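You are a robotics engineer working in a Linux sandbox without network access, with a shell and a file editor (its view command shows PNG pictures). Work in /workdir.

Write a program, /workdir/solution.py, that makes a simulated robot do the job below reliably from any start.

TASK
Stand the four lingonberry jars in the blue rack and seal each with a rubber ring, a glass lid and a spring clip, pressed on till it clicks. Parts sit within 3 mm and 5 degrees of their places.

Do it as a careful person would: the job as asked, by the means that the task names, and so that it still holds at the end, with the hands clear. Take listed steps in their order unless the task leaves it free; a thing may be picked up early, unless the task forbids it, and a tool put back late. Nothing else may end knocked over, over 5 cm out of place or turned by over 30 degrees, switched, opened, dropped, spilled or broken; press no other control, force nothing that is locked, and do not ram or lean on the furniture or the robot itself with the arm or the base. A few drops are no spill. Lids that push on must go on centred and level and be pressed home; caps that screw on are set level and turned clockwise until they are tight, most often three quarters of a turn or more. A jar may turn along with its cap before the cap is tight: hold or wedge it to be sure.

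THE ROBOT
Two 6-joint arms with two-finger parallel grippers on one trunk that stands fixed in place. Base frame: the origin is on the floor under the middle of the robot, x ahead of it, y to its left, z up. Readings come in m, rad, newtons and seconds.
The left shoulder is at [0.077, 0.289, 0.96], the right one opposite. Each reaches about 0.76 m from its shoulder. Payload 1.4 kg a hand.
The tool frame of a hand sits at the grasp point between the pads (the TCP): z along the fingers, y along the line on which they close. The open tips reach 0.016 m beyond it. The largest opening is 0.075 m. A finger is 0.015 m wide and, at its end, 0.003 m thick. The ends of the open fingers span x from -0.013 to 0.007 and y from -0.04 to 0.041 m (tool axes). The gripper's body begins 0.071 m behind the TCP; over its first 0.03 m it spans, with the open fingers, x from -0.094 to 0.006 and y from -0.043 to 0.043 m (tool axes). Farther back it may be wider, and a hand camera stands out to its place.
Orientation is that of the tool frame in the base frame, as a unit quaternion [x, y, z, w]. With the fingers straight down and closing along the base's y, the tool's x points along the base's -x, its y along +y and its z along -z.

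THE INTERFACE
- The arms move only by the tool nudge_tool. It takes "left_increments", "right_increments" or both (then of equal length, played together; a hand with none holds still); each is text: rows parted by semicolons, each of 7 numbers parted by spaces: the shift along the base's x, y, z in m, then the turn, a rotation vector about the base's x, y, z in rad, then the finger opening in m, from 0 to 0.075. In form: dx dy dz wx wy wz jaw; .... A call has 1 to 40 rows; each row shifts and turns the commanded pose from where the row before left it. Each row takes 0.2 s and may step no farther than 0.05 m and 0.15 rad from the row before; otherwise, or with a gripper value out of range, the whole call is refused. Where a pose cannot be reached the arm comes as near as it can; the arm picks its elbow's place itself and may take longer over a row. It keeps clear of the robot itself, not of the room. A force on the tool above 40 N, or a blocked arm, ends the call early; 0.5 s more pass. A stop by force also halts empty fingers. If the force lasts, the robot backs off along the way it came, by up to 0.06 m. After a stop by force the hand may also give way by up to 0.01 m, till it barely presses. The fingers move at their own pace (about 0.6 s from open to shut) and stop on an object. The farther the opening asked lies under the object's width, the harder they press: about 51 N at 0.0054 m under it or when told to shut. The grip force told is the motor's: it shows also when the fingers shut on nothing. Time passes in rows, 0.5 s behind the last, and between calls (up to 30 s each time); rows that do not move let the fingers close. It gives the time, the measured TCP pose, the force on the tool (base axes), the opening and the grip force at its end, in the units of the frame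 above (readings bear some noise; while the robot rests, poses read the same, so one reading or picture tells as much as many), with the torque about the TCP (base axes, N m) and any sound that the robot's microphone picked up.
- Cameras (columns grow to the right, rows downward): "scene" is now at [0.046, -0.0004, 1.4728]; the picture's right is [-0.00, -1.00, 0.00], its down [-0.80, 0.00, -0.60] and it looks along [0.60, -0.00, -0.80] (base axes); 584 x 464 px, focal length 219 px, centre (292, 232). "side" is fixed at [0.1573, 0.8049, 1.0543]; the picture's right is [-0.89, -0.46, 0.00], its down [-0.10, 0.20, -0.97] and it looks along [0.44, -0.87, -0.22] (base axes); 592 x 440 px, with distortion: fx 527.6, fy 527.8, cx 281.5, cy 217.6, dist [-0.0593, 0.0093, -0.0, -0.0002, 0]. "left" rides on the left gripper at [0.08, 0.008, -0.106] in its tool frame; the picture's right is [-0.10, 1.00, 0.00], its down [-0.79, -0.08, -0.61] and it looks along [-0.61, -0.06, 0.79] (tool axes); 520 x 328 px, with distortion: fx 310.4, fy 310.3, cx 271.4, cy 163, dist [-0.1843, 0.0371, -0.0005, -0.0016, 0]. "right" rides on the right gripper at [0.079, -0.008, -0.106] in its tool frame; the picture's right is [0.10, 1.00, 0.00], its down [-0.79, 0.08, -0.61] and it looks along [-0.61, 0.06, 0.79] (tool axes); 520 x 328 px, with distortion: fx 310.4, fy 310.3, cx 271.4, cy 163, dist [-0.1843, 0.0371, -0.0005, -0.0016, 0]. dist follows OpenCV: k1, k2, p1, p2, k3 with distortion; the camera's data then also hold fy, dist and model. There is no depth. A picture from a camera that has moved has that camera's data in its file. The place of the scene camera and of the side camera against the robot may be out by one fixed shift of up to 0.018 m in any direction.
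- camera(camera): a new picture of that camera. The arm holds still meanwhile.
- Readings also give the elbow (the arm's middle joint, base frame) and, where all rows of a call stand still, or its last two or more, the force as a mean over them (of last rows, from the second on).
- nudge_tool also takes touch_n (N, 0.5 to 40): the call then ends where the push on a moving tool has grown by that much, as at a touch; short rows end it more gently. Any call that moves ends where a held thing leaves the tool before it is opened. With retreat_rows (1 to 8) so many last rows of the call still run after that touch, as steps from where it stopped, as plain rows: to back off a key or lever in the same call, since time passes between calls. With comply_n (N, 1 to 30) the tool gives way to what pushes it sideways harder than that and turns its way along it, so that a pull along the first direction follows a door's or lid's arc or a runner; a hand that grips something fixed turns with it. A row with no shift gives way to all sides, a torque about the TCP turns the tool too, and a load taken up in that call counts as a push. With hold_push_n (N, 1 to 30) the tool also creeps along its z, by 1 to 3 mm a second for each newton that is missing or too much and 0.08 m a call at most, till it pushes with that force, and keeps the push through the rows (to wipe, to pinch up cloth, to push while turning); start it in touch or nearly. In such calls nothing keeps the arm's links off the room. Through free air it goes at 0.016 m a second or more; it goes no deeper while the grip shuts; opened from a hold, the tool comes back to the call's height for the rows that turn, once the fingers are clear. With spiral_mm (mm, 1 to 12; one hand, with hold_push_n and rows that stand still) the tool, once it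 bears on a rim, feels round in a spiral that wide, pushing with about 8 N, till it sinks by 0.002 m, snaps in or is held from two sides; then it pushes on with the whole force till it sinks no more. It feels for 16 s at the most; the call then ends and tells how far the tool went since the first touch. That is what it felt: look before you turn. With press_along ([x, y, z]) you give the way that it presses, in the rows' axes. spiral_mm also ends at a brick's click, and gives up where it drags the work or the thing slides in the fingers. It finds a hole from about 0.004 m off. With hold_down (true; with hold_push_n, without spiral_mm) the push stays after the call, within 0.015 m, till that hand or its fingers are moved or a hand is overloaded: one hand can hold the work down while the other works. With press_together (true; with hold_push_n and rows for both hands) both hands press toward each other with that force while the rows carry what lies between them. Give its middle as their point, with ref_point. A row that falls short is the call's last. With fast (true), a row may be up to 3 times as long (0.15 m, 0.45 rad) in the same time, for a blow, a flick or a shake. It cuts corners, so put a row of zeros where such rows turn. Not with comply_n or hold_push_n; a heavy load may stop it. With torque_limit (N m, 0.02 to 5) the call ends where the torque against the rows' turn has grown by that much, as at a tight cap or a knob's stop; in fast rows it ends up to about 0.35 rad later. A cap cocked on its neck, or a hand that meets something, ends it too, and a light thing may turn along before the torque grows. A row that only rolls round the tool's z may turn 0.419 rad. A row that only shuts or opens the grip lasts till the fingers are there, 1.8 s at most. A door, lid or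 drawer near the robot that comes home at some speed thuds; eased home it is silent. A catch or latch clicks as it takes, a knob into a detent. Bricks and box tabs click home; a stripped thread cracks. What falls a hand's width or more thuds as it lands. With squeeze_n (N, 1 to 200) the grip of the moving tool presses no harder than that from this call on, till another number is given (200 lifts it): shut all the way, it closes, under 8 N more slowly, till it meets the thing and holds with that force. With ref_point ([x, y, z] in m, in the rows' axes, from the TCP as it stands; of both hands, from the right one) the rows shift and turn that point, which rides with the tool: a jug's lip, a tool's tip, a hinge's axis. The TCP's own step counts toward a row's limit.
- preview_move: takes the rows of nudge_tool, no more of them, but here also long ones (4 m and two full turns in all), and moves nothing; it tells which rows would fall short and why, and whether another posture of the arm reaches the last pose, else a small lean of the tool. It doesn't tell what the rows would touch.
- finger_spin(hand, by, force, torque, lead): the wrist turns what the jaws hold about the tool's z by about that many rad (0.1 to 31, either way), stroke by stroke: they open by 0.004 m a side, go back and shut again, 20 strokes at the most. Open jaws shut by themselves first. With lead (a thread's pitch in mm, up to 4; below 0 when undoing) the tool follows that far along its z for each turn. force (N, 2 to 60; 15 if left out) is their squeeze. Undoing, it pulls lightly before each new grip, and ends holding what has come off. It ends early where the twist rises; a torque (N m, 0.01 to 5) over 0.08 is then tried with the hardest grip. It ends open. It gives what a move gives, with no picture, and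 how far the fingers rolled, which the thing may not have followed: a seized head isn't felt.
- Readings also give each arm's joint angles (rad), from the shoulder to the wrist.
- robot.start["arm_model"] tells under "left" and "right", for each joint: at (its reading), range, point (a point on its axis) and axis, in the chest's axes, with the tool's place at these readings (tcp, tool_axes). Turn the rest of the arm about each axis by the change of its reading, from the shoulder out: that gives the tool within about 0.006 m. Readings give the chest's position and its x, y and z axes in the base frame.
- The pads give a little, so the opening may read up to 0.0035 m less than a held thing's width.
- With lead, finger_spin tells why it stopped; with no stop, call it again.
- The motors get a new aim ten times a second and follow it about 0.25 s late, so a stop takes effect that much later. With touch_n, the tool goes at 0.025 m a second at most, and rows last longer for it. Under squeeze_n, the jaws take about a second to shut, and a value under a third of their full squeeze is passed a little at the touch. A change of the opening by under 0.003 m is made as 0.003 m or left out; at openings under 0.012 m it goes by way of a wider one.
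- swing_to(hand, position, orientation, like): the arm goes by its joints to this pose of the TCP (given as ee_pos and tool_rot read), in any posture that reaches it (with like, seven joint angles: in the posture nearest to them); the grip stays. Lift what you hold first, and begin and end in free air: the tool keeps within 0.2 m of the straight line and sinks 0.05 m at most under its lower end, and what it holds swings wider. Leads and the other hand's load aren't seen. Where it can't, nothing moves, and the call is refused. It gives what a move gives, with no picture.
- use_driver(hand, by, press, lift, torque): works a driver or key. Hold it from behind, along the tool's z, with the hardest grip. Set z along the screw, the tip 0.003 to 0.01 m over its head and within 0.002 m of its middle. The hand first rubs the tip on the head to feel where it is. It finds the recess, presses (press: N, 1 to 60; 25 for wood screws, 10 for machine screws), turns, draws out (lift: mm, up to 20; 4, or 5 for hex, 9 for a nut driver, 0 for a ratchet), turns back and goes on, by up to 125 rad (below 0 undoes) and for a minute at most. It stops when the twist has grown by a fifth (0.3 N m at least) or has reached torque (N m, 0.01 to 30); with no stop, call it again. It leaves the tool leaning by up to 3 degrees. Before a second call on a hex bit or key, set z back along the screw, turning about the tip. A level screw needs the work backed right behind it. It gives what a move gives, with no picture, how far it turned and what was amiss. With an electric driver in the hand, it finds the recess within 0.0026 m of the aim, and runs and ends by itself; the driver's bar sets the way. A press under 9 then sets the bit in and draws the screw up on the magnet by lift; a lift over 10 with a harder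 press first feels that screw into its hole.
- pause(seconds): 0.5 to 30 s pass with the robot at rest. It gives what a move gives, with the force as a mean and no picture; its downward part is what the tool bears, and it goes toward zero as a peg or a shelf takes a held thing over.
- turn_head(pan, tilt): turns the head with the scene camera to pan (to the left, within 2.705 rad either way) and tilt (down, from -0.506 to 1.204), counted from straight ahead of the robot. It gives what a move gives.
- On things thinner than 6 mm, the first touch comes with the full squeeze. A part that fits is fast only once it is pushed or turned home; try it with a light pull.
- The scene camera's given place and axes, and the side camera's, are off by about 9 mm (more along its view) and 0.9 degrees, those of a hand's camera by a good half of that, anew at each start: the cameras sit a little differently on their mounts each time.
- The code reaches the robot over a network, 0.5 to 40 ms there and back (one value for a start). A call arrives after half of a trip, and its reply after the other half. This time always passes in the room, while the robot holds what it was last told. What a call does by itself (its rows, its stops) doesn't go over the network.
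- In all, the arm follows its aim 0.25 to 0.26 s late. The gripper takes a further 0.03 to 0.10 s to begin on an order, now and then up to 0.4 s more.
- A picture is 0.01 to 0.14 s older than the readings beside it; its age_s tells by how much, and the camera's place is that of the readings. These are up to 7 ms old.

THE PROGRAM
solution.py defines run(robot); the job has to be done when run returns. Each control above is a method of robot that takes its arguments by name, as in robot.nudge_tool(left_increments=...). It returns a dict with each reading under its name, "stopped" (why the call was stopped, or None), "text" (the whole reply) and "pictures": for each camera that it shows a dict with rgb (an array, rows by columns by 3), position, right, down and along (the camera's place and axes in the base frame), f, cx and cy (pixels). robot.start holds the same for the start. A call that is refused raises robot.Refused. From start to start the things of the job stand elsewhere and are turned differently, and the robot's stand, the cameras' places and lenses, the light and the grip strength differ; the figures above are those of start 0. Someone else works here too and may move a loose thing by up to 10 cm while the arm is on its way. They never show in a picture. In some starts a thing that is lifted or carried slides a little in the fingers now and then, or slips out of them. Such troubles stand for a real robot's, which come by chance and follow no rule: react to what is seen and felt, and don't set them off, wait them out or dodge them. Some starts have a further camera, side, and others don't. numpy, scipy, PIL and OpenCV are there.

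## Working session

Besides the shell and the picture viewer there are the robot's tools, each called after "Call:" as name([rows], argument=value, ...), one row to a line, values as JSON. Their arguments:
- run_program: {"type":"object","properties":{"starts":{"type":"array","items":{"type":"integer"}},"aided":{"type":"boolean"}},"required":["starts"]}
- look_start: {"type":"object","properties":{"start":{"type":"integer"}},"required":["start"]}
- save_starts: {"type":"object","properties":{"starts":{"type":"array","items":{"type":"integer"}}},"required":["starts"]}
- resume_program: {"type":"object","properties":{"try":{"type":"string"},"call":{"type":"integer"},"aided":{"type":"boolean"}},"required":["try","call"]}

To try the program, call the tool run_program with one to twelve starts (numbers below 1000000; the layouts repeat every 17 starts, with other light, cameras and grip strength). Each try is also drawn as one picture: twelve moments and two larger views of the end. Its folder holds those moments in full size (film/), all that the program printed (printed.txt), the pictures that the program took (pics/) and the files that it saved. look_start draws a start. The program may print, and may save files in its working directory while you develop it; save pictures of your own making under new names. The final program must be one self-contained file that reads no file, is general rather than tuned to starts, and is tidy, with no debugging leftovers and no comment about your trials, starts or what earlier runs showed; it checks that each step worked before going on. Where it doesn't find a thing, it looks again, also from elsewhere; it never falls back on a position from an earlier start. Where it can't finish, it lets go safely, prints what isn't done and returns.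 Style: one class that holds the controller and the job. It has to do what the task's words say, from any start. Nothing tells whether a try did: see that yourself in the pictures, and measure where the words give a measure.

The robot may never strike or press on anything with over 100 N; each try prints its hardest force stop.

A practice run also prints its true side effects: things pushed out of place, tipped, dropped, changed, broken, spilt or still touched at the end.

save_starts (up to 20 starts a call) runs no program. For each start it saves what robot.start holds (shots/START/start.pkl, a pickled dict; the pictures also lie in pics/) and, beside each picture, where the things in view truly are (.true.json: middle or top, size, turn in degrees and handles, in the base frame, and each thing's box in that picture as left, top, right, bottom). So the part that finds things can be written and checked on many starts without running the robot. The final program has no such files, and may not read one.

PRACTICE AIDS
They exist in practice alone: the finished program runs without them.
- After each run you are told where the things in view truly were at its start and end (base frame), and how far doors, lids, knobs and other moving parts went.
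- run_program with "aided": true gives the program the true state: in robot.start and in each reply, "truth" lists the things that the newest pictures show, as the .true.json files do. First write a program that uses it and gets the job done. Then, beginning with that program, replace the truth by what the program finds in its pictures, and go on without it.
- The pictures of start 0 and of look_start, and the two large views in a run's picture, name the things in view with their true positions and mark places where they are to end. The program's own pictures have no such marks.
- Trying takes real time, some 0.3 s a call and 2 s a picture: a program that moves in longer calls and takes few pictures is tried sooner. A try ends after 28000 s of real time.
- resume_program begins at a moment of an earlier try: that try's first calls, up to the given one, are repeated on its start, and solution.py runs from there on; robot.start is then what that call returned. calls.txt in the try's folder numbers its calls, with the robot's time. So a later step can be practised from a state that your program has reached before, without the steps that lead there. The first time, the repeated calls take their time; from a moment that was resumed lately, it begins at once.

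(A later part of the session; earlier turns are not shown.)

```bash
cd /workdir && cat src/a_base.py
```

```text
"""Stands four jars in a rack and seals each with a rubber ring, a glass lid and a spring clip."""
from itertools import permutations, product
from types import SimpleNamespace as Record

import cv2
import numpy as np

X, Y, UP = np.eye(3)
FINGERS_DOWN = np.diag([-1.0, 1.0, -1.0])
DEG = np.pi / 180
MM = 0.001

# The arm: link lengths, joint ranges, and the joints' dead bands (rad) and stiffness (N m per rad).
UPPER_ARM, FOREARM, FOREARM_BEND, WRIST = 0.264, np.hypot(0.245, 0.06), np.arctan2(0.06, 0.245), 0.074
WRIST_TO_TCP = np.array([0.044, 0.0, 0.1663])
JOINT_LOW = np.array([-2.5, -1.53, 0.04, -1.53, 0.04, -2.05])
JOINT_HIGH = np.array([2.5, 2.05, 3.05, 1.53, 3.1, 2.05])
DEAD_BAND = np.array([0.005, 0.016, -0.012, 0.011, 0.009, 0.007])
STIFFNESS = np.array([80.0, 80.0, 80.0, 10.0, 10.0, 10.0])
FADE = (1.7, 1.5, 1.3, 1.15, 1.0, 0.85, 0.7)

# The hand in its tool frame. A finger's outline is (x, thickness, z), round from the back of the pad.
OPEN = 0.075
FINGER = MM * np.array([(-35.9, 0, -30), (-29.2, 0, -20), (-22.4, 0, -10), (-16, 0, 0), (-9.4, 0, 8), (-1.9, 0, 16),
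                        (9, 0, 16), (9, 2.7, 16), (9, 4.7, 5), (9, 6.2, -5), (9, 8.8, -15), (9, 13.2, -25),
                        (9, 17.3, -35), (9, 21.4, -45)])
FINGER_ROOT = MM * np.array([(-63, 0, -38), (-94, 0, -50), (-94, 22, -68), (9, 22, -68), (9, 0, -68)])
PAD, PAD_END, PIVOT = MM * np.array([(2.5, 0.0, 9.0), (4.0, 0.0, 13.0), (1.0, 0.0, 3.0)])
LEANS = np.arange(-10, 41, 5) * DEG
PALM = MM * np.array([(x, y, -68) for x in (-100, 6) for y in (-64, 64)])
HAND = MM * np.array([(x, y, z) for x in (-94, -60, -27, 6) for y in (-55, -18, 18, 55) for z in (-71, -101)]
                     + [(88 + x, y, -117 + z) for x in (-20, 0, 20) for y in (-22, 0, 22) for z in (-20, 0, 20)]
                     + [(x, 0, -125) for x in (20, 45)])
BASE_FRONT, BASE_TOP = 0.170, 0.890

# Heights in the base frame, and the rack.
TABLE, BOARD, ON_PUCK, PLATE = 0.740, 0.750, 0.766, 0.746
PLATE_RADIUS, WELL_OFFSET, RIM_OUTER, RIM_INNER, RIM_HEIGHT = 0.110, 0.050, 0.0317, 0.0278, 0.014

# The parts in the order in which they go on. Heights count from a part's underside: `seat` is where that lies in the
# finished rack, `top` the height of its most telling outline, and `tips` that of the fingertips that hold it. At `hover`
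# over its seat it is clear of what lies below, and if it stops at `caught` it has met something. `approach` and `widths`
# are the hand's opening before and in the grip, and `sides` is where it is gripped (0: across its middle). `sure` is
# the least score that shows the part somewhere on the table, `shown` the least one that shows it in its place.
PARTS = {"jar": Record(seat=0.7475, top=0.061, tips=0.047, hover=0.028, caught=0.0065, approach=OPEN,
                       widths=(0.049, 0.062), sides=(0,), force=25, sure=0.5, shown=0.38),
         "ring": Record(seat=0.812, top=0.002, tips=-0.005, hover=0.024, caught=0.0, approach=0.018,
                        widths=(0.002, 0.011), sides=(-1, 1), force=200, sure=0.62, shown=0.7),
         "lid": Record(seat=0.8145, top=0.011, tips=-0.001, hover=0.02, caught=0.005, approach=OPEN,
                       widths=(0.049, 0.059), sides=(0,), force=20, sure=0.62, shown=0.55),
         "clip": Record(seat=0.8045, top=0.026, tips=0.030, hover=0.036, caught=0.014, approach=0.05,
                        widths=(0.01, 0.018), sides=(0,), force=15, sure=0.54, shown=0.46)}
NECK_TOP = 0.8205

# How far a jar on its side may be expected to shift and turn from a guessed pose: its outline says little of its slope.
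ON_ITS_SIDE = [0.005, 0.005, 0.002, 0.01, 0.01, 0.1]

# A move that costs more than this is not made.
AWKWARD = 60

# A ring: the radius of its wall's middle, the opening that just pinches it, and how it hangs when it is off its seat.
WALL, RING_PINCH, HANG_SHIFT, HANG = 0.025, 0.0568, 0.009, 31 * DEG


# ---------------------------------------------------------------- geometry

def turn(vector):
    """The rotation matrix of a rotation vector."""
    return cv2.Rodrigues(np.asarray(vector, float))[0]


def turn_between(first, second):
    """The rotation vector, in base axes, that takes one orientation to another."""
    return cv2.Rodrigues(second @ first.T)[0].ravel()


def from_quaternion(quaternion):
    sine = np.linalg.norm(quaternion[:3])
    return turn(np.asarray(quaternion[:3]) / max(sine, 1e-9) * 2 * np.arctan2(sine, quaternion[3]))


def unit(vectors):
    return vectors / (np.linalg.norm(vectors, axis=-1, keepdims=True) + 1e-12)


def flat(vector):
    return np.array([vector[0], vector[1], 0.0])


def apart(first, second):
    """The horizontal distance between two points."""
    return np.hypot(first[0] - second[0], first[1] - second[1])


def angle_between(first, second):
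    return np.arccos(np.clip(first @ second, -1, 1))


def tilt_to(axis):
    """The smallest rotation that takes the vertical to this axis."""
    return turn(unit(np.cross(UP, axis)) * angle_between(UP, axis))


def circle(count, radius=1.0, height=0.0):
    angles = np.arange(count) * 2 * np.pi / count
    return np.stack([radius * np.cos(angles), radius * np.sin(angles), np.full(count, height)], 1)


def hand_frame(yaw, lean):
    """Fingers down, leaning by `lean` toward the direction `yaw`, with the camera behind them."""
    return turn(UP * yaw) @ turn(-Y * lean) @ FINGERS_DOWN


def across(yaw):
    """The direction in which the fingers close at this yaw."""
    return np.array([-np.sin(yaw), np.cos(yaw), 0.0])


def grasp_pose(tips, position, axis, yaw, lean, side=0):
    """The tool pose that holds a part with its axis through the middle of the pads or, with a side, by its wall there.
    A wall that slopes across the fingers is met half way."""
    hand, pad = hand_frame(yaw, lean), PAD_END if side else PAD
    tilt = tilt_to(unit(axis - 0.5 * abs(side) * (axis @ across(yaw)) * across(yaw)))
    height = tips + np.max((pad - FINGER[5:7]) @ hand[2])
    return position + side * WALL * tilt_to(axis) @ across(yaw) + tilt @ (UP * height - hand @ pad), tilt @ hand


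def tips_height(position, frame):
    return position[2] + np.min(FINGER[5:7] @ frame[2])


def solve(residual, x, spread, scale, rounds=2):
    """Robust Gauss-Newton fit of x, which is expected within `spread` of zero."""
    for _ in range(rounds):
        errors = residual(x)
        slopes = np.stack([(residual(x + 0.01 * step) - errors) / 0.01 for step in np.diag(spread)], 1)
        weights = 1 / (scale ** 2 + errors ** 2)
        normal = slopes.T @ (slopes * weights[:, None]) + np.eye(len(x))
        x = x - spread * np.linalg.solve(normal, slopes.T @ (weights * errors) + x / spread)
    return x


# ---------------------------------------------------------------- kinematics (side: +1 left, -1 right)

def shoulder(side):
    return np.array([0.06, 0.3 * side, 0.96])


def bearing(side, point):
    offset = point - shoulder(side)
    return np.arctan2(offset[1], offset[0])


def chain(side, q):
    """The places of shoulder, elbow, wrist and hand, and the tool's orientation."""
    slope = q[1] + q[2] - np.pi / 2
    pitch = slope + q[3] - np.pi / 2
    swing = turn(UP * -side * q[0])
    links = [(0.02, 0, 0), (UPPER_ARM * np.sin(q[1]), 0, UPPER_ARM * np.cos(q[1])),
             (FOREARM * np.cos(FOREARM_BEND - slope), 0, FOREARM * np.sin(FOREARM_BEND - slope)),
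             (-WRIST * np.sin(pitch), 0, -WRIST * np.cos(pitch))]
    frame = swing @ turn(Y * pitch) @ turn(X * side * (q[4] - np.pi / 2)) @ turn(UP * side * q[5]) @ FINGERS_DOWN
    return shoulder(side) + np.cumsum(links, 0) @ swing.T, frame


def forward(side, q):
    places, frame = chain(side, q)
    return places[3] + frame @ WRIST_TO_TCP, frame


def inverse(side, position, frame):
    """The joint angles for a tool pose, and how much farther the elbow could stretch."""
    hand = position - frame @ WRIST_TO_TCP - shoulder(side)
    swing = np.arctan2(hand[1], hand[0])
    local = turn(UP * -swing) @ frame @ FINGERS_DOWN
    pitch = np.arctan2(local[0, 2], local[2, 2])
    out = np.hypot(hand[0], hand[1]) + WRIST * np.sin(pitch) - 0.02
    high = hand[2] + WRIST * np.cos(pitch)
    span = np.hypot(out, high)
    cosine = (span ** 2 + UPPER_ARM ** 2 - FOREARM ** 2) / (2 * span * UPPER_ARM)
    upper = np.arctan2(high, out) + np.arccos(np.clip(cosine, -1, 1))
    slope = FOREARM_BEND - np.arctan2(high - UPPER_ARM * np.sin(upper), out - UPPER_ARM * np.cos(upper))
    q = [-side * swing, np.pi / 2 - upper, slope + upper, np.pi / 2 + pitch - slope,
         np.pi / 2 - side * np.arcsin(np.clip(local[1, 2], -1, 1)), side * np.arctan2(local[1, 0], local[1, 1])]
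    return np.array(q), UPPER_ARM + FOREARM - span


def weight_torques(side, q):
    """Roughly what each joint bears of the arm's own weight, in units of 10 N m."""
    places, frame = chain(side, q)
    swing = turn(UP * -side * q[0])
    pitch = q[1] + q[2] + q[3] - np.pi
    axes = np.array([UP, swing[:, 1], swing[:, 1], swing[:, 1], side * swing @ turn(Y * pitch)[:, 0], -side * frame[:, 2]])
    centres = np.array([places[:2].mean(0), places[1:3].mean(0), places[3], places[3] + 0.06 * frame[:, 2]])
    borne = np.array([1.3, 1.0, 0.45, 0.9]) * (np.arange(6)[:, None] <= np.array([1, 2, 3, 5]))
    levers = borne @ centres - borne.sum(1)[:, None] * places[[0, 0, 1, 2, 3, 3]]
    return 0.981 * (levers[:, 0] * axes[:, 1] - levers[:, 1] * axes[:, 0])


def joint_errors(side, q, flaws):
    """How far the links lie from the motors' readings. flaws: six offsets, six compliances, the base's shift."""
    return flaws[:6] + flaws[6:12] * weight_torques(side, q)


def true_pose(side, q, flaws):
    position, frame = forward(side, q + joint_errors(side, q, flaws))
    return position + flaws[12:], frame


def pad_moves(side, q):
    """How the middle of the pads moves with each joint."""
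    places = [position + frame @ PAD for position, frame in (forward(side, q + step) for step in 1e-4 * np.eye(7, 6))]
    return (np.array(places[:6]) - places[6]) / 1e-4


def dither(side, q):
    """A joint step that breaks every joint's friction while the pads nearly stay where they are."""
    moves = pad_moves(side, q)
    step = DEAD_BAND.copy()
    step[1] += 0.035 * max(np.linalg.norm(moves[0]) - 0.3, 0)
    step[4] *= -np.sign(moves[0] @ moves[4])
    step[3] *= -np.sign(moves[3] @ (step[1:3] @ moves[1:3]))
    return step


# ---------------------------------------------------------------- pictures

def make_view(picture):
    return Record(rgb=np.asarray(picture["rgb"], np.float32), origin=np.array(picture["position"], float),
                  axes=np.array([picture["right"], picture["down"], picture["along"]], float).T,
                  focal=np.array([picture["f"], picture.get("fy", picture["f"])]),
                  centre=np.array([picture["cx"], picture["cy"]], float),
                  lens=np.array(picture.get("dist", np.zeros(5)), float),
                  hidden=np.zeros(np.shape(picture["rgb"])[:2], np.uint8))


def changed(record, **fields):
    return Record(**{**vars(record), **fields})


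def project(view, points):
    local = (points - view.origin) @ view.axes
    x, y = np.moveaxis(local[..., :2] / np.maximum(local[..., 2:], 0.01), -1, 0)
    k1, k2, p1, p2, k3 = view.lens
    r2 = np.minimum(x * x + y * y, 2.5)
    radial = 1 + r2 * (k1 + r2 * (k2 + r2 * k3))
    bent = [x * radial + 2 * p1 * x * y + p2 * (r2 + 2 * x * x), y * radial + p1 * (r2 + 2 * y * y) + 2 * p2 * x * y]
    return np.stack(bent, -1) * view.focal + view.centre


def on_level(view, pixels, height):
    """Where the rays through these pixels meet a horizontal plane."""
    pixels = np.asarray(pixels, float)
    plain = cv2.undistortPointsIter(((pixels - view.centre) / view.focal).reshape(-1, 1, 2), np.eye(3), view.lens,
                                    None, None, (cv2.TERM_CRITERIA_COUNT, 20, 0)).reshape(pixels.shape)
    rays = np.concatenate([plain, np.ones_like(plain[..., :1])], -1) @ view.axes.T
    return view.origin + rays * (height - view.origin[2]) / np.minimum(rays[..., 2:], -0.01)


def sample(image, pixels):
    grid = np.clip(pixels, -9, 9999).reshape(-1, pixels.shape[-2], 2).astype(np.float32)
    values = cv2.remap(image, grid, None, cv2.INTER_LINEAR, borderMode=cv2.BORDER_REPLICATE)
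    return values.reshape(pixels.shape[:-1] + image.shape[2:])


def in_sight(view, pixels):
    rows, columns = view.hidden.shape
    inside = (pixels.min(-1) > 3) & (pixels[..., 0] < columns - 4) & (pixels[..., 1] < rows - 4)
    return inside & (sample(view.hidden, pixels) == 0)


def paint(mask, view, points):
    """Fills the outline of a convex body."""
    pixels = np.clip(project(view, points), -4000, 4000).round().astype(np.int32)
    cv2.fillConvexPoly(mask, cv2.convexHull(pixels), 255)


def find_edges(view, pixels, normals, reach, tone):
    """Looks along each normal for the place where `tone` falls most (without one: where the colour changes most).
    Gives how far along it lies, and how strong it is."""
    steps = np.arange(-reach - 4, reach + 4.1, 0.5)
    across = normals[:, ::-1] * (-1, 1)
    lines = pixels[:, None] + normals[:, None] * steps[:, None]
    colours = sum(sample(view.rgb, lines + across[:, None] * shift) for shift in (-1, 0, 1)) / 3
    if tone is None:
        levels = np.log(colours + 15)
        falls = np.linalg.norm(levels[:, 5:-11] - levels[:, 11:-5], axis=2)
    else:
        levels = tone(colours)
        falls = levels[:, 4:-12] - levels[:, 12:-4]
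    each = np.arange(len(pixels))
    best = np.argmax(falls * (1 - 0.3 * (steps[8:-8] / reach) ** 2), 1)
    near = best[:, None] + np.arange(4, 13)
    change = unit(colours[each, best + 4] - colours[each, best + 12])
    slopes = np.einsum("ntc,nc->nt", colours[each[:, None], near - 1] - colours[each[:, None], near + 1], change)
    weights = np.maximum(slopes - 0.5 * slopes.max(1, keepdims=True), 0) + 1e-9
    offsets = (weights * steps[near]).sum(1) / weights.sum(1)
    return offsets, falls[each, best] * in_sight(view, pixels + normals * offsets[:, None])


def trace(view, outline, position, frame, reach):
    """Finds a body's edges near where they should be. `outline(eye)` gives, in the body's own frame, curves as
    (points, tangents, tone, least strength); a curve runs anticlockwise round its inside as the eye sees it."""
    found = []
    for points, tangents, tone, least in outline((view.origin - position) @ frame):
        pixels = project(view, position + points @ frame.T)
        along = unit(project(view, position + (points + 1e-4 * unit(tangents)) @ frame.T) - pixels)
        normals = along[:, ::-1] * (-1, 1)
        seen = in_sight(view, pixels) if len(points) else np.zeros(0, bool)
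        if seen.any():
            offsets, strength = find_edges(view, pixels[seen], normals[seen], reach, tone)
            found.append((points[seen], pixels[seen] + normals[seen] * offsets[:, None], normals[seen], offsets,
                          strength > least))
    if not found:
        return Record(points=np.zeros((0, 3)), pixels=np.zeros((0, 2)), normals=np.zeros((0, 2)), seen=0, hits=0)
    points, pixels, normals, offsets, good = (np.concatenate(column) for column in zip(*found))
    return Record(points=points[good], pixels=pixels[good], normals=normals[good], seen=len(good),
                  hits=np.sum(good & (np.abs(offsets) < 1.2)))


def align(views, outline, position, frame, spread, reaches):
    """Moves a body from a guessed pose till its outline lies on the edges in the pictures. `spread` is how far it may
    be expected to shift and turn. Gives the pose, the count of outline points in sight, and the share that fit."""
    x = np.zeros(6)
    for reach in reaches:
        traces = [trace(view, outline, position + x[:3], turn(x[3:]) @ frame, reach) for view in views]

        def residual(x):
            moved = turn(x[3:]) @ frame
            return np.concatenate([((project(view, position + x[:3] + edges.points @ moved.T) - edges.pixels)
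                                    * edges.normals).sum(1) for view, edges in zip(views, traces)])

        x = solve(residual, x, np.asarray(spread, float), max(reach / 4, 0.6))
    position, frame = position + x[:3], turn(x[3:]) @ frame
    traces = [trace(view, outline, position, frame, 2) for view in views]
    seen = sum(edges.seen for edges in traces)
    return Record(position=position, frame=frame, seen=seen, fit=sum(edges.hits for edges in traces) / max(seen, 1))


def blobs(mask, least):
    """The pixels of each patch in a mask that has at least this area, largest first."""
    count, labels, stats, _ = cv2.connectedComponentsWithStats(mask.astype(np.uint8))
    order = [i for i in np.argsort(-stats[:, 4]) if i and stats[i, 4] >= least]
    return [np.argwhere(labels == i)[:, ::-1] for i in order]


def darkness(colours):
    return -np.log(colours.max(-1) + 15)


def blueness(colours):
    return np.log((colours[..., 2] + 12) / (colours[..., 0] + 12))


# ---------------------------------------------------------------- outlines

def finger_outline(opening):
    pieces = [(a + (b - a) * share, b - a) for a, b in zip(FINGER, FINGER[1:]) for share in (0.15, 0.38, 0.62, 0.85)]
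    points, tangents = (np.array(column) for column in zip(*pieces))
    curves = [((points + Y * opening / 2) * (1, side, 1), -side * tangents * (1, side, 1), darkness, 0.3)
              for side in (-1, 1)]
    return lambda eye: curves


def finger_points(opening):
    return [(np.vstack([FINGER, FINGER_ROOT]) + Y * opening / 2) * (1, side, 1) for side in (-1, 1)]


def well_places():
    return [WELL_OFFSET * np.array([x, y, 0.0]) for x in (-1, 1) for y in (-1, 1)]


def plate_outline(eye):
    round_ = circle(90)
    far = (PLATE_RADIUS * round_ - eye)[:, :2] * round_[:, :2] @ (1, 1) > 0
    return [(PLATE_RADIUS * round_ + UP * np.where(far, 0, TABLE - PLATE)[:, None], np.cross(UP, round_), blueness, 0.25)]


def rack_outline(eye):
    """The plate's far edge and both sides of each rim, from the middle of the plate's top."""
    round_ = circle(90)
    round_ = round_[(PLATE_RADIUS * round_ - eye)[:, :2] * round_[:, :2] @ (1, 1) > 0]
    curves = [(PLATE_RADIUS * round_, np.cross(UP, round_), blueness, 0.25)]
    round_ = circle(36)
    for radius, sense in ((RIM_OUTER, -1), (RIM_INNER, 1)):
        points = np.vstack([well + radius * round_ for well in well_places()])
        outward = np.tile(round_, (4, 1))
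        raised = sense * ((points - eye) * outward).sum(1) < 0
        curves.append((points + UP * RIM_HEIGHT * raised[:, None], sense * np.cross(UP, outward), blueness, 0.25))
    return curves


def cylinder(radius, bottom, top, count=12):
    return np.vstack([circle(count, radius, bottom), circle(count, radius, top)])


# Each part's bulk in its own frame, whose origin is the middle of its underside.
BODY = {"jar": cylinder(0.029, 0, 0.073), "ring": cylinder(0.029, 0, 0.004), "lid": cylinder(0.028, 0, 0.013),
        "clip": cylinder(0.036, 0, 0.045)}


def drum(eye, radius, bottom, top, creases=False, spacing=0.004):
    """Points and tangents on an upright cylinder's silhouette, and on its near rims if `creases`."""
    round_ = circle(int(2 * np.pi * radius / spacing) + 8)
    side_seen = round_ @ eye > radius
    points, tangents, outward = [], [], []
    for height, sense in ((bottom, -1), (top, 1)):
        end_seen = sense * (eye[2] - height) > 0
        keep = (side_seen | end_seen) if creases else (side_seen != end_seen)
        points.append(radius * round_[keep] + UP * height)
        tangents.append(np.cross(UP, round_[keep]))
        outward.append(round_[keep] if end_seen else np.tile(UP * sense, (keep.sum(), 1)))
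    if np.hypot(*eye[:2]) > 1.5 * radius:
        heights = np.arange(bottom + spacing / 2, top, spacing)[:, None]
        for sense in (-1, 1):
            out = turn(UP * sense * np.arccos(radius / np.hypot(*eye[:2]))) @ unit(flat(eye))
            points.append(radius * out + UP * heights)
            tangents.append(UP + 0 * heights)
            outward.append(out + 0 * heights)
    points, tangents, outward = np.vstack(points), np.vstack(tangents), np.vstack(outward)
    return points, tangents * np.sign((np.cross(tangents, outward) * (points - eye)).sum(1))[:, None]


def crossing(eye, points, height):
    """Where the line from each point to the eye passes this height; far away if it doesn't."""
    share = (height - points[:, 2:]) / (eye[2] - points[:, 2:] + 1e-9)
    return np.where((share > 1e-3) & (share < 1), points + (eye - points) * share, 9.0)


def unless_behind(eye, curve, *drums):
    """The part of a curve that no drum (radius, bottom, top) hides."""
    points, tangents = curve
    seen = np.ones(len(points), bool)
    for radius, bottom, top in drums:
        for height in np.linspace(bottom, top, int((top - bottom) / 0.005) + 2):
            seen &= np.linalg.norm(crossing(eye, points, height)[:, :2], axis=1) > radius - 0.0002
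    return points[seen], tangents[seen]


def hoop(eye, radius, height, spacing=0.004):
    round_ = circle(int(2 * np.pi * radius / spacing) + 8)
    return radius * round_ + UP * height, np.cross(UP, round_) * np.sign(eye[2] - height)


def redness(colours):
    return np.log((colours[..., 0] + 12) / (colours[..., 1] + 12))


def greenness(colours):
    return -redness(colours)


# Drums are (radius, bottom, top) in their part's frame. A clip's leg is a strip along a profile of (radius, 0, height).
FRUIT, HEAP = MM * np.array([(24.4, 4.9, 54.2), (18.2, 54.2, 67.2)])
FLANGE, GLASS = MM * np.array([(29.0, 60.0, 63.1), (26.4, 1.3, 60.0)])
RING, RING_HOLE = MM * np.array([28.85, 0.6, 2.6]), 0.0225
LID = MM * np.array([27.8, 1.0, 11.3])
KNOB, HUB = MM * np.array([(7.6, 32.2, 44.1), (11.0, 26.5, 27.5)])
LEG, LEG_SIDE = MM * np.array([(11.0, 0, 25.8), (28.1, 0, 25.8), (30.8, 0, 23.0), (30.1, 0, 2.9), (33.9, 0, 0)]), 0.0046

# The convex pieces of each part, for what it hides.
PIECES = {"jar": [BODY["jar"]], "lid": [BODY["lid"]],
          "ring": [cylinder(0.0035, 0, 0.003, 6) + spot for spot in circle(40, WALL)],
          "clip": [cylinder(0.0115, 0.026, 0.045)] + [np.vstack([piece - Y * 0.005, piece + Y * 0.005]) @ turn(UP * yaw * DEG)
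                                                      for piece in (LEG[:2], LEG[1:]) for yaw in (0, 120, 240)]}


def only(keep, curve):
    return curve[0][keep], curve[1][keep]


def jar_outline(eye):
    """From above, the glass and the fruit's top; from the side, where the glass hardly shows, the fruit alone."""
    if eye[2] - HEAP[2] > 0.4 * np.hypot(*eye[:2]):
        return [(*unless_behind(eye, drum(eye, *FLANGE), FRUIT, HEAP), None, 0.05),
                (*unless_behind(eye, drum(eye, *GLASS), FLANGE), None, 0.05),
                (*unless_behind(eye, hoop(eye, FRUIT[0], FRUIT[2], 0.003), HEAP), redness, 0.06),
                (*hoop(eye, HEAP[0], HEAP[2], 0.003), redness, 0.06)]
    fruit, heap = drum(eye, *FRUIT, spacing=0.003), drum(eye, *HEAP, spacing=0.003)
    beside_heap = np.abs(fruit[0] @ unit(np.cross(UP, eye))) > HEAP[0]
    base = hoop(eye, GLASS[0], GLASS[1], 0.0015)
    base_shows = (base[0] @ flat(eye) > 0.3 * GLASS[0] * np.hypot(*eye[:2])) & (eye[2] < -0.15 * np.hypot(*eye[:2]))
    return [(*only(beside_heap | (fruit[0][:, 2] < FRUIT[2] - 1e-4), fruit), redness, 0.06),
            (*unless_behind(eye, only(heap[0][:, 2] > HEAP[1] + 1e-4, heap), FRUIT), redness, 0.06),
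            (*only(base_shows, base), None, 0.12)]


def lid_outline(eye):
    return [(*hoop(eye, LID[0], LID[2], 0.003), greenness, 0.05),
            (*unless_behind(eye, drum(eye, LID[0], 0, LID[1]), (LID[0], 0.003, LID[2])), None, 0.05)]


def ring_outline(eye):
    """The outside, and the near edge of the hole: a peg or a jar's neck may hide the far one."""
    inner, tangents = hoop(eye, RING_HOLE, RING[2] if eye[2] > 0 else RING[1], 0.003)
    near = (inner - eye)[:, :2] * inner[:, :2] @ (1, 1) < 0.2 * RING_HOLE * np.hypot(*eye[:2])
    return [(*drum(eye, *RING, spacing=0.003), redness, 0.08), (inner[near], -tangents[near], redness, 0.08)]


def clip_outline(eye):
    strip = [(a + (b - a) * share + Y * LEG_SIDE * side, b - a) for a, b, count in zip(LEG, LEG[1:], (7, 1, 3, 2))
             for share in (np.arange(count) + 0.5) / count for side in (-1, 1)]
    strip += [(corner + Y * LEG_SIDE * share, Y) for corner in LEG[1:] for share in (-0.4, 0.4)]
    points, tangents = (np.array(column) for column in zip(*strip))
    turns = [turn(UP * i * 2 * np.pi / 3) for i in range(3)]
    points, tangents = np.vstack([points @ each.T for each in turns]), np.vstack([tangents @ each.T for each in turns])
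    covered = np.zeros(len(points), bool)
    for each in turns:
        over = crossing(eye, points, LEG[1, 2]) @ each
        covered |= (over[:, 0] > 0) & (over[:, 0] < LEG[2, 0]) & (np.abs(over[:, 1]) < LEG_SIDE) & (points[:, 2] < LEG[2, 2])
    return [(*unless_behind(eye, only(~covered, (points, tangents)), KNOB, HUB), None, 0.04),
            (*unless_behind(eye, hoop(eye, *HUB[:2]), KNOB), None, 0.04),
            (*drum(eye, *KNOB, creases=True, spacing=0.003), None, 0.04)]


def stack_outline(count):
    """A jar in its well with the first parts on it: `count` is 1 for the jar alone, 2 with its ring, 3 with the lid too."""
    ring_at, lid_at = (UP * (PARTS[kind].seat - PARTS["jar"].seat) for kind in ("ring", "lid"))
    floor = PLATE - PARTS["jar"].seat

    def outline(eye):
        well = [(*unless_behind(eye, drum(eye, RIM_OUTER, floor, floor + RIM_HEIGHT), GLASS, FLANGE), None, 0.1)]
        if count == 1:
            return well + jar_outline(eye)
        rim, tangents = drum(eye - ring_at, *RING, spacing=0.002)
        curves = [unless_behind(eye, drum(eye, *GLASS), (FLANGE[0], FLANGE[1], lid_at[2])), (rim + ring_at, tangents)]
        if count == 2:
            return well + [(*curve, None, 0.05) for curve in curves + [hoop(eye, HEAP[0], HEAP[2], 0.003)]]
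        return well + [(*unless_behind(eye, curve, (LID[0], lid_at[2], lid_at[2] + LID[2])), None, 0.05) for curve in curves] + [
            (*hoop(eye, LID[0], lid_at[2] + LID[2], 0.002), greenness, 0.05)]

    return outline


OUTLINE = {"jar": jar_outline, "ring": ring_outline, "lid": lid_outline, "clip": clip_outline}
```

```bash
cd /workdir && cat src/b_vis.py
```

```text
# ---------------------------------------------------------------- finding things

def blue_disc(view, near, within):
    """The middle of the blue patch that best matches the rack's plate, or None."""
    blue = (blueness(cv2.GaussianBlur(view.rgb, (0, 0), 1)) > 0.15) & (view.hidden == 0)
    blue = cv2.morphologyEx(cv2.morphologyEx(blue.astype(np.uint8), cv2.MORPH_OPEN, np.ones((3, 3))),
                            cv2.MORPH_CLOSE, np.ones((5, 5)))
    options = []
    for pixels in blobs(blue, 400):
        rim = on_level(view, cv2.convexHull(pixels.astype(np.int32))[:, 0], PLATE)[:, :2].astype(np.float32)
        middle, radius = cv2.minEnclosingCircle(rim / MM)
        middle = np.r_[np.array(middle) * MM, PLATE]
        mismatch = abs(radius * MM / PLATE_RADIUS - 1) + abs(cv2.contourArea(rim) / (np.pi * PLATE_RADIUS ** 2) - 1)
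        if apart(middle, near) < within and mismatch < 0.7:
            options.append((mismatch + apart(middle, near), middle))
    return min(options, key=lambda option: option[0])[1] if options else None


def find_rack(view, near):
    """The full pose of the empty rack in a picture whose own pose is still rough, or None."""
    middle = blue_disc(view, near, 0.15)
    if middle is None:
        return None
    plate = align([view], plate_outline, middle, np.eye(3), [0.02] * 3 + [0.05, 0.05, 0.001], (20, 12, 8, 5))
    rims = np.vstack([well + circle(24, (RIM_INNER + RIM_OUTER) / 2, RIM_HEIGHT) for well in well_places()])
    blurred = blueness(cv2.GaussianBlur(view.rgb, (0, 0), 2))
    frames = [plate.frame @ turn(UP * yaw) for yaw in np.arange(-45, 45, 3) * DEG]
    frame = min(frames, key=lambda frame: sample(blurred, project(view, plate.position + rims @ frame.T)).mean())
    found = align([view], rack_outline, plate.position, frame, [0.02] * 3 + [0.1] * 3, (10, 7, 5, 3, 2, 2))
    return found if found.fit > 0.55 and found.seen > 150 else None


def edge_field(view):
    """For each pixel, the direction of its edge as a doubled angle, scaled from 0 (no edge) to 1 (a clear one)."""
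    if not hasattr(view, "field"):
        levels = np.log(view.rgb + 15)
        grey = levels.mean(2, keepdims=True)
        bands = np.dstack([cv2.GaussianBlur(grey, (0, 0), 0.8), 2 * cv2.GaussianBlur(levels - grey, (0, 0), 1.1)])
        across, down = cv2.Sobel(bands, -1, 1, 0), cv2.Sobel(bands, -1, 0, 1)
        power = (across ** 2 + down ** 2).sum(2)
        field = np.dstack([(across ** 2 - down ** 2).sum(2), 2 * (across * down).sum(2)])
        view.field = field / (power + 3 * np.median(power[view.hidden == 0]) + 1e-4)[..., None]
    return view.field * (view.hidden == 0)[..., None]


def template(view, outline, position, frame):
    """A body's outline in a picture: its pixels, and what the edge field should be there."""
    curves = outline((view.origin - position) @ frame)
    points, tangents = np.vstack([curve[0] for curve in curves]), np.vstack([curve[1] for curve in curves])
    pixels = project(view, position + points @ frame.T)
    along = unit(project(view, position + (points + 1e-4 * unit(tangents)) @ frame.T) - pixels)
    return pixels, np.stack([along[:, 1] ** 2 - along[:, 0] ** 2, -2 * along[:, 0] * along[:, 1]], 1)


def agreement(views, outline, position, frame):
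    """How well the pictures' edges run along a body's outline: about 0 by chance, 1 at best."""
    total, count = 0.0, 0.0
    for view in views:
        pixels, wanted = template(view, outline, position, frame)
        seen = in_sight(view, pixels)
        total += (sample(edge_field(view), pixels) * wanted)[seen].sum()
        count += seen.sum() + 0.3 * (~seen).sum()
    return total / count


def slide_over(view, outline, poses, radius):
    """Shifts the outline of each pose over the picture. Gives (agreement, position, frame) at its best shift, best first."""
    pad = 200
    field = cv2.copyMakeBorder(cv2.GaussianBlur(edge_field(view), (0, 0), 1), pad, pad, pad, pad, cv2.BORDER_CONSTANT)
    found = []
    for position, frame in poses:
        middle = position + frame[:, 2] * 0.02
        reach = int(min(radius * view.focal[0] / np.linalg.norm(middle - view.origin), 80)) + 1
        pixels, wanted = template(view, outline, position, frame)
        scores = np.zeros((2 * reach + 1, 2 * reach + 1), np.float32)
        for (column, row), weights in zip(pixels.round().astype(int) + pad - reach, wanted.astype(np.float32)):
            patch = field[max(row, 0):row + len(scores), max(column, 0):column + len(scores)]
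            if patch.shape[:2] == scores.shape:
                scores += patch @ weights
        shift = np.array(np.unravel_index(scores.argmax(), scores.shape))[::-1] - reach
        moved = on_level(view, project(view, middle) + shift, middle[2]) - middle
        found.append((scores.max() / len(pixels), position + moved, frame))
    return sorted(found, key=lambda option: -option[0])


def resting_poses(kind, place):
    """The ways in which a part may rest near this place: level, astride a board's edge, or on its side."""
    place = flat(place)
    if kind == "ring":
        return ([(place + UP * height, np.eye(3)) for height in (ON_PUCK, BOARD, TABLE)]
                + [(place + UP * ON_PUCK, turn(axis * tilt * DEG)) for tilt in (14, 30) for axis in circle(tilt // 2)])
    lean = {"jar": 14, "lid": 17, "clip": 12}[kind] * DEG
    stances = [(place + UP * height, np.eye(3)) for height in (BOARD, TABLE)]
    stances += [(place + UP * (TABLE + 0.007), turn(axis * lean)) for axis in circle(8 if kind == "lid" else 6)]
    if kind == "clip":
        return [(position, frame @ turn(UP * yaw)) for position, frame in stances for yaw in np.arange(0, 120, 10) * DEG]
    if kind == "jar":
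        stances = [(place + UP * position[2] - flat(frame[:, 2]) * 0.06, frame) for position, frame in stances]
        stances += [(place + UP * (height + 0.027) - flat(axis) * 0.036, tilt_to(unit(axis + UP * 0.04)))
                    for axis in circle(30) for height in (TABLE, BOARD)]
    return stances


def seated_poses(kind, seat):
    """The ways in which a part may lie on a jar."""
    if kind == "clip":
        return [(seat + UP * rise, turn(UP * yaw)) for rise in (0, 0.008) for yaw in np.arange(0, 120, 10) * DEG]
    return [(seat, np.eye(3))] + [(seat + UP * 0.005, turn(axis * tilt * DEG)) for tilt in (12, 26) for axis in circle(tilt // 2)]


def tilt_of(frame):
    return angle_between(UP, frame[:, 2])


def is_level(frame):
    return tilt_of(frame) < 6 * DEG


def levelled(frame):
    return tilt_to(frame[:, 2]).T @ frame


def top_of(thing):
    return thing.position + thing.frame[:, 2] * PARTS[thing.kind].top


def middle_of(thing):
    return thing.position + thing.frame @ BODY[thing.kind].mean(0) if is_lying(thing) else top_of(thing)


def is_lying(thing):
    return thing.kind == "jar" and thing.frame[2, 2] < 0.5


def is_on_peg(thing):
    return thing.kind == "ring" and bool(abs(thing.position[2] - ON_PUCK) < 0.008)


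def is_stuck(thing):
    """Whether a ring sits on its peg so that no finger gets inside it."""
    return is_on_peg(thing) and (tilt_of(thing.frame) < HANG - 10 * DEG or thing.missed)


def peg_of(ring):
    return flat(ring.position) - flat(ring.frame[:, 2]) * HANG_SHIFT / np.sin(HANG) + UP * ON_PUCK


def hanging(peg, low):
    """The pose of a ring that hangs aslant on this peg, with its low side in this direction."""
    return peg + low * HANG_SHIFT, turn(np.cross(UP, low) * HANG)


def points_of(thing):
    return thing.position + BODY[thing.kind] @ thing.frame.T


def fit_part(views, kind, position, frame, spread, outline=None):
    """Aligns a part's outline and scores how well it fits."""
    outline = outline or OUTLINE[kind]
    found = align(views, outline, position, frame, spread, (4, 3, 2, 2))
    found.kind, found.score = kind, np.sqrt(max(agreement(views, outline, found.position, found.frame), 0) * found.fit)
    return found


def locate(view, kind, poses, radius, tries=5):
    """The best fit of a part among these poses, each shifted by up to `radius`. A level one is preferred."""
    ranked = slide_over(view, OUTLINE[kind], poses, radius)
    level = [option for option in ranked[tries:] if is_level(option[2])]
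    options = [fit_part([view], kind, position, frame, [0.005] * 3 + [0.1] * 3 if frame[2, 2] > 0.5 else ON_ITS_SIDE)
               for _, position, frame in ranked[:tries] + level[:1]]
    return max(options, key=lambda found: found.score + 0.05 * is_level(found.frame)
               - 0.15 * (kind == "ring" and tilt_of(found.frame) > HANG + 5 * DEG))


def at_rest(views, found, heights):
    """Fits a level part again, knowing that it stands at one of these heights."""
    height = min(heights, key=lambda height: abs(height - found.position[2]))
    if not is_level(found.frame) or abs(height - found.position[2]) > 0.008:
        return found
    top, eye, rise = top_of(found), views[-1].origin, PARTS[found.kind].top
    position = eye + (top - eye) * (height + rise - eye[2]) / (top[2] - eye[2]) - UP * rise
    return fit_part(views, found.kind, position, levelled(found.frame), [0.005, 0.005, 0.0003, 0.003, 0.003, 0.1])


def has_colour(view, found):
    """Whether a jar's fruit and a ring's wall show red, and a lid green, where the fit has them."""
    def red(points, percentile):
        pixels = project(view, found.position + points @ found.frame.T)
        values = redness(sample(view.rgb, pixels))[in_sight(view, pixels)]
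        return np.percentile(values, percentile) if len(values) > 8 else np.nan

    if found.kind == "jar":
        return red(cylinder(0.012, 0.055, 0.066), 85) > 0.5
    if found.kind == "ring":
        wall, hole = red(circle(24, WALL, RING[2]), 30), red(circle(24, 0.012, RING[2]), 50)
        return wall > 0.5 and (wall > hole + 0.25 or found.position[2] > PARTS["ring"].seat - 0.015)
    return found.kind == "clip" or red(circle(24, 0.0255, LID[2]), 40) < 0.12


def is_credible(view, found):
    return found.score > PARTS[found.kind].sure and has_colour(view, found)


def from_above(view, height):
    """The picture as a map of the table at this height, 2 mm to a cell: the cells' places, colours, and which are seen."""
    places = np.dstack([*np.meshgrid(np.arange(0.15, 0.8, 0.002), np.arange(-0.7, 0.7, 0.002), indexing="ij")])
    places = np.dstack([places, np.full(places.shape[:2], height)])
    pixels = project(view, places)
    offsets = places - view.origin
    facing = (unit(offsets) @ view.axes[:, 2] > 0.6) & (unit(offsets)[..., 2] < -0.55)
    return places, sample(view.rgb, pixels), in_sight(view, pixels) & facing


def band_mean(values, seen, inner, outer):
    """The mean of a map's seen cells between two distances, in mm, from each cell."""
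    distance = 2 * np.hypot(*np.mgrid[-25:26, -25:26])
    band = ((distance >= inner) & (distance <= outer)).astype(np.float32)
    weight = cv2.filter2D(seen.astype(np.float32), -1, band)
    return cv2.filter2D((values * seen).astype(np.float32), -1, band) / np.maximum(weight, 1)


def clip_likeness(colours, seen):
    """How well a map's edges form a clip's hub and three arms round each cell."""
    field = edge_field(Record(rgb=colours, hidden=(~seen).astype(np.uint8)))
    above = Record(origin=UP * 10, axes=np.array([Y, X, -UP]).T, focal=np.full(2, 5000.0), centre=np.full(2, 20.0),
                   lens=np.zeros(5))
    best = np.zeros(seen.shape, np.float32)
    for yaw in np.arange(0, 120, 10) * DEG:
        pixels, wanted = template(above, clip_outline, np.zeros(3), turn(UP * yaw))
        top = (np.abs(np.linalg.norm(pixels - 20, axis=1) - 9.5) < 4.3)
        kernel = np.zeros((41, 41, 2), np.float32)
        np.add.at(kernel, tuple(pixels[top].round().astype(int).T[::-1]), wanted[top] / top.sum())
        best = np.maximum(best, sum(cv2.filter2D(field[..., i], -1, kernel[..., i]) for i in (0, 1)))
    return best


def suspects(view, kind):
    """The places on the table that look most like a part of this kind."""
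    places, colours, seen = from_above(view, {"jar": 0.795, "ring": 0.765, "lid": 0.757, "clip": 0.772}[kind])
    if not seen.any():
        return []
    red = np.clip(redness(colours), -0.15, 1.1)
    if kind == "jar":
        likeness = band_mean(red, seen, 0, 15) - band_mean(red, seen, 38, 50) - 0.25
    elif kind == "ring":
        likeness = band_mean(red, seen, 22, 28) - np.maximum(band_mean(red, seen, 0, 17), band_mean(red, seen, 33, 39)) - 0.12
    elif kind == "lid":
        likeness = band_mean(red, seen, 32, 40) - band_mean(red, seen, 0, 26) - 0.02
        likeness *= band_mean(blueness(colours), seen, 0, 26) < 0.35
    else:
        likeness = clip_likeness(colours, seen) - 0.2
    likeness = likeness * seen
    peaks = (likeness > 0) & (likeness == cv2.dilate(likeness, np.ones((35, 35))))
    return list(places[peaks][np.argsort(-likeness[peaks])])
```

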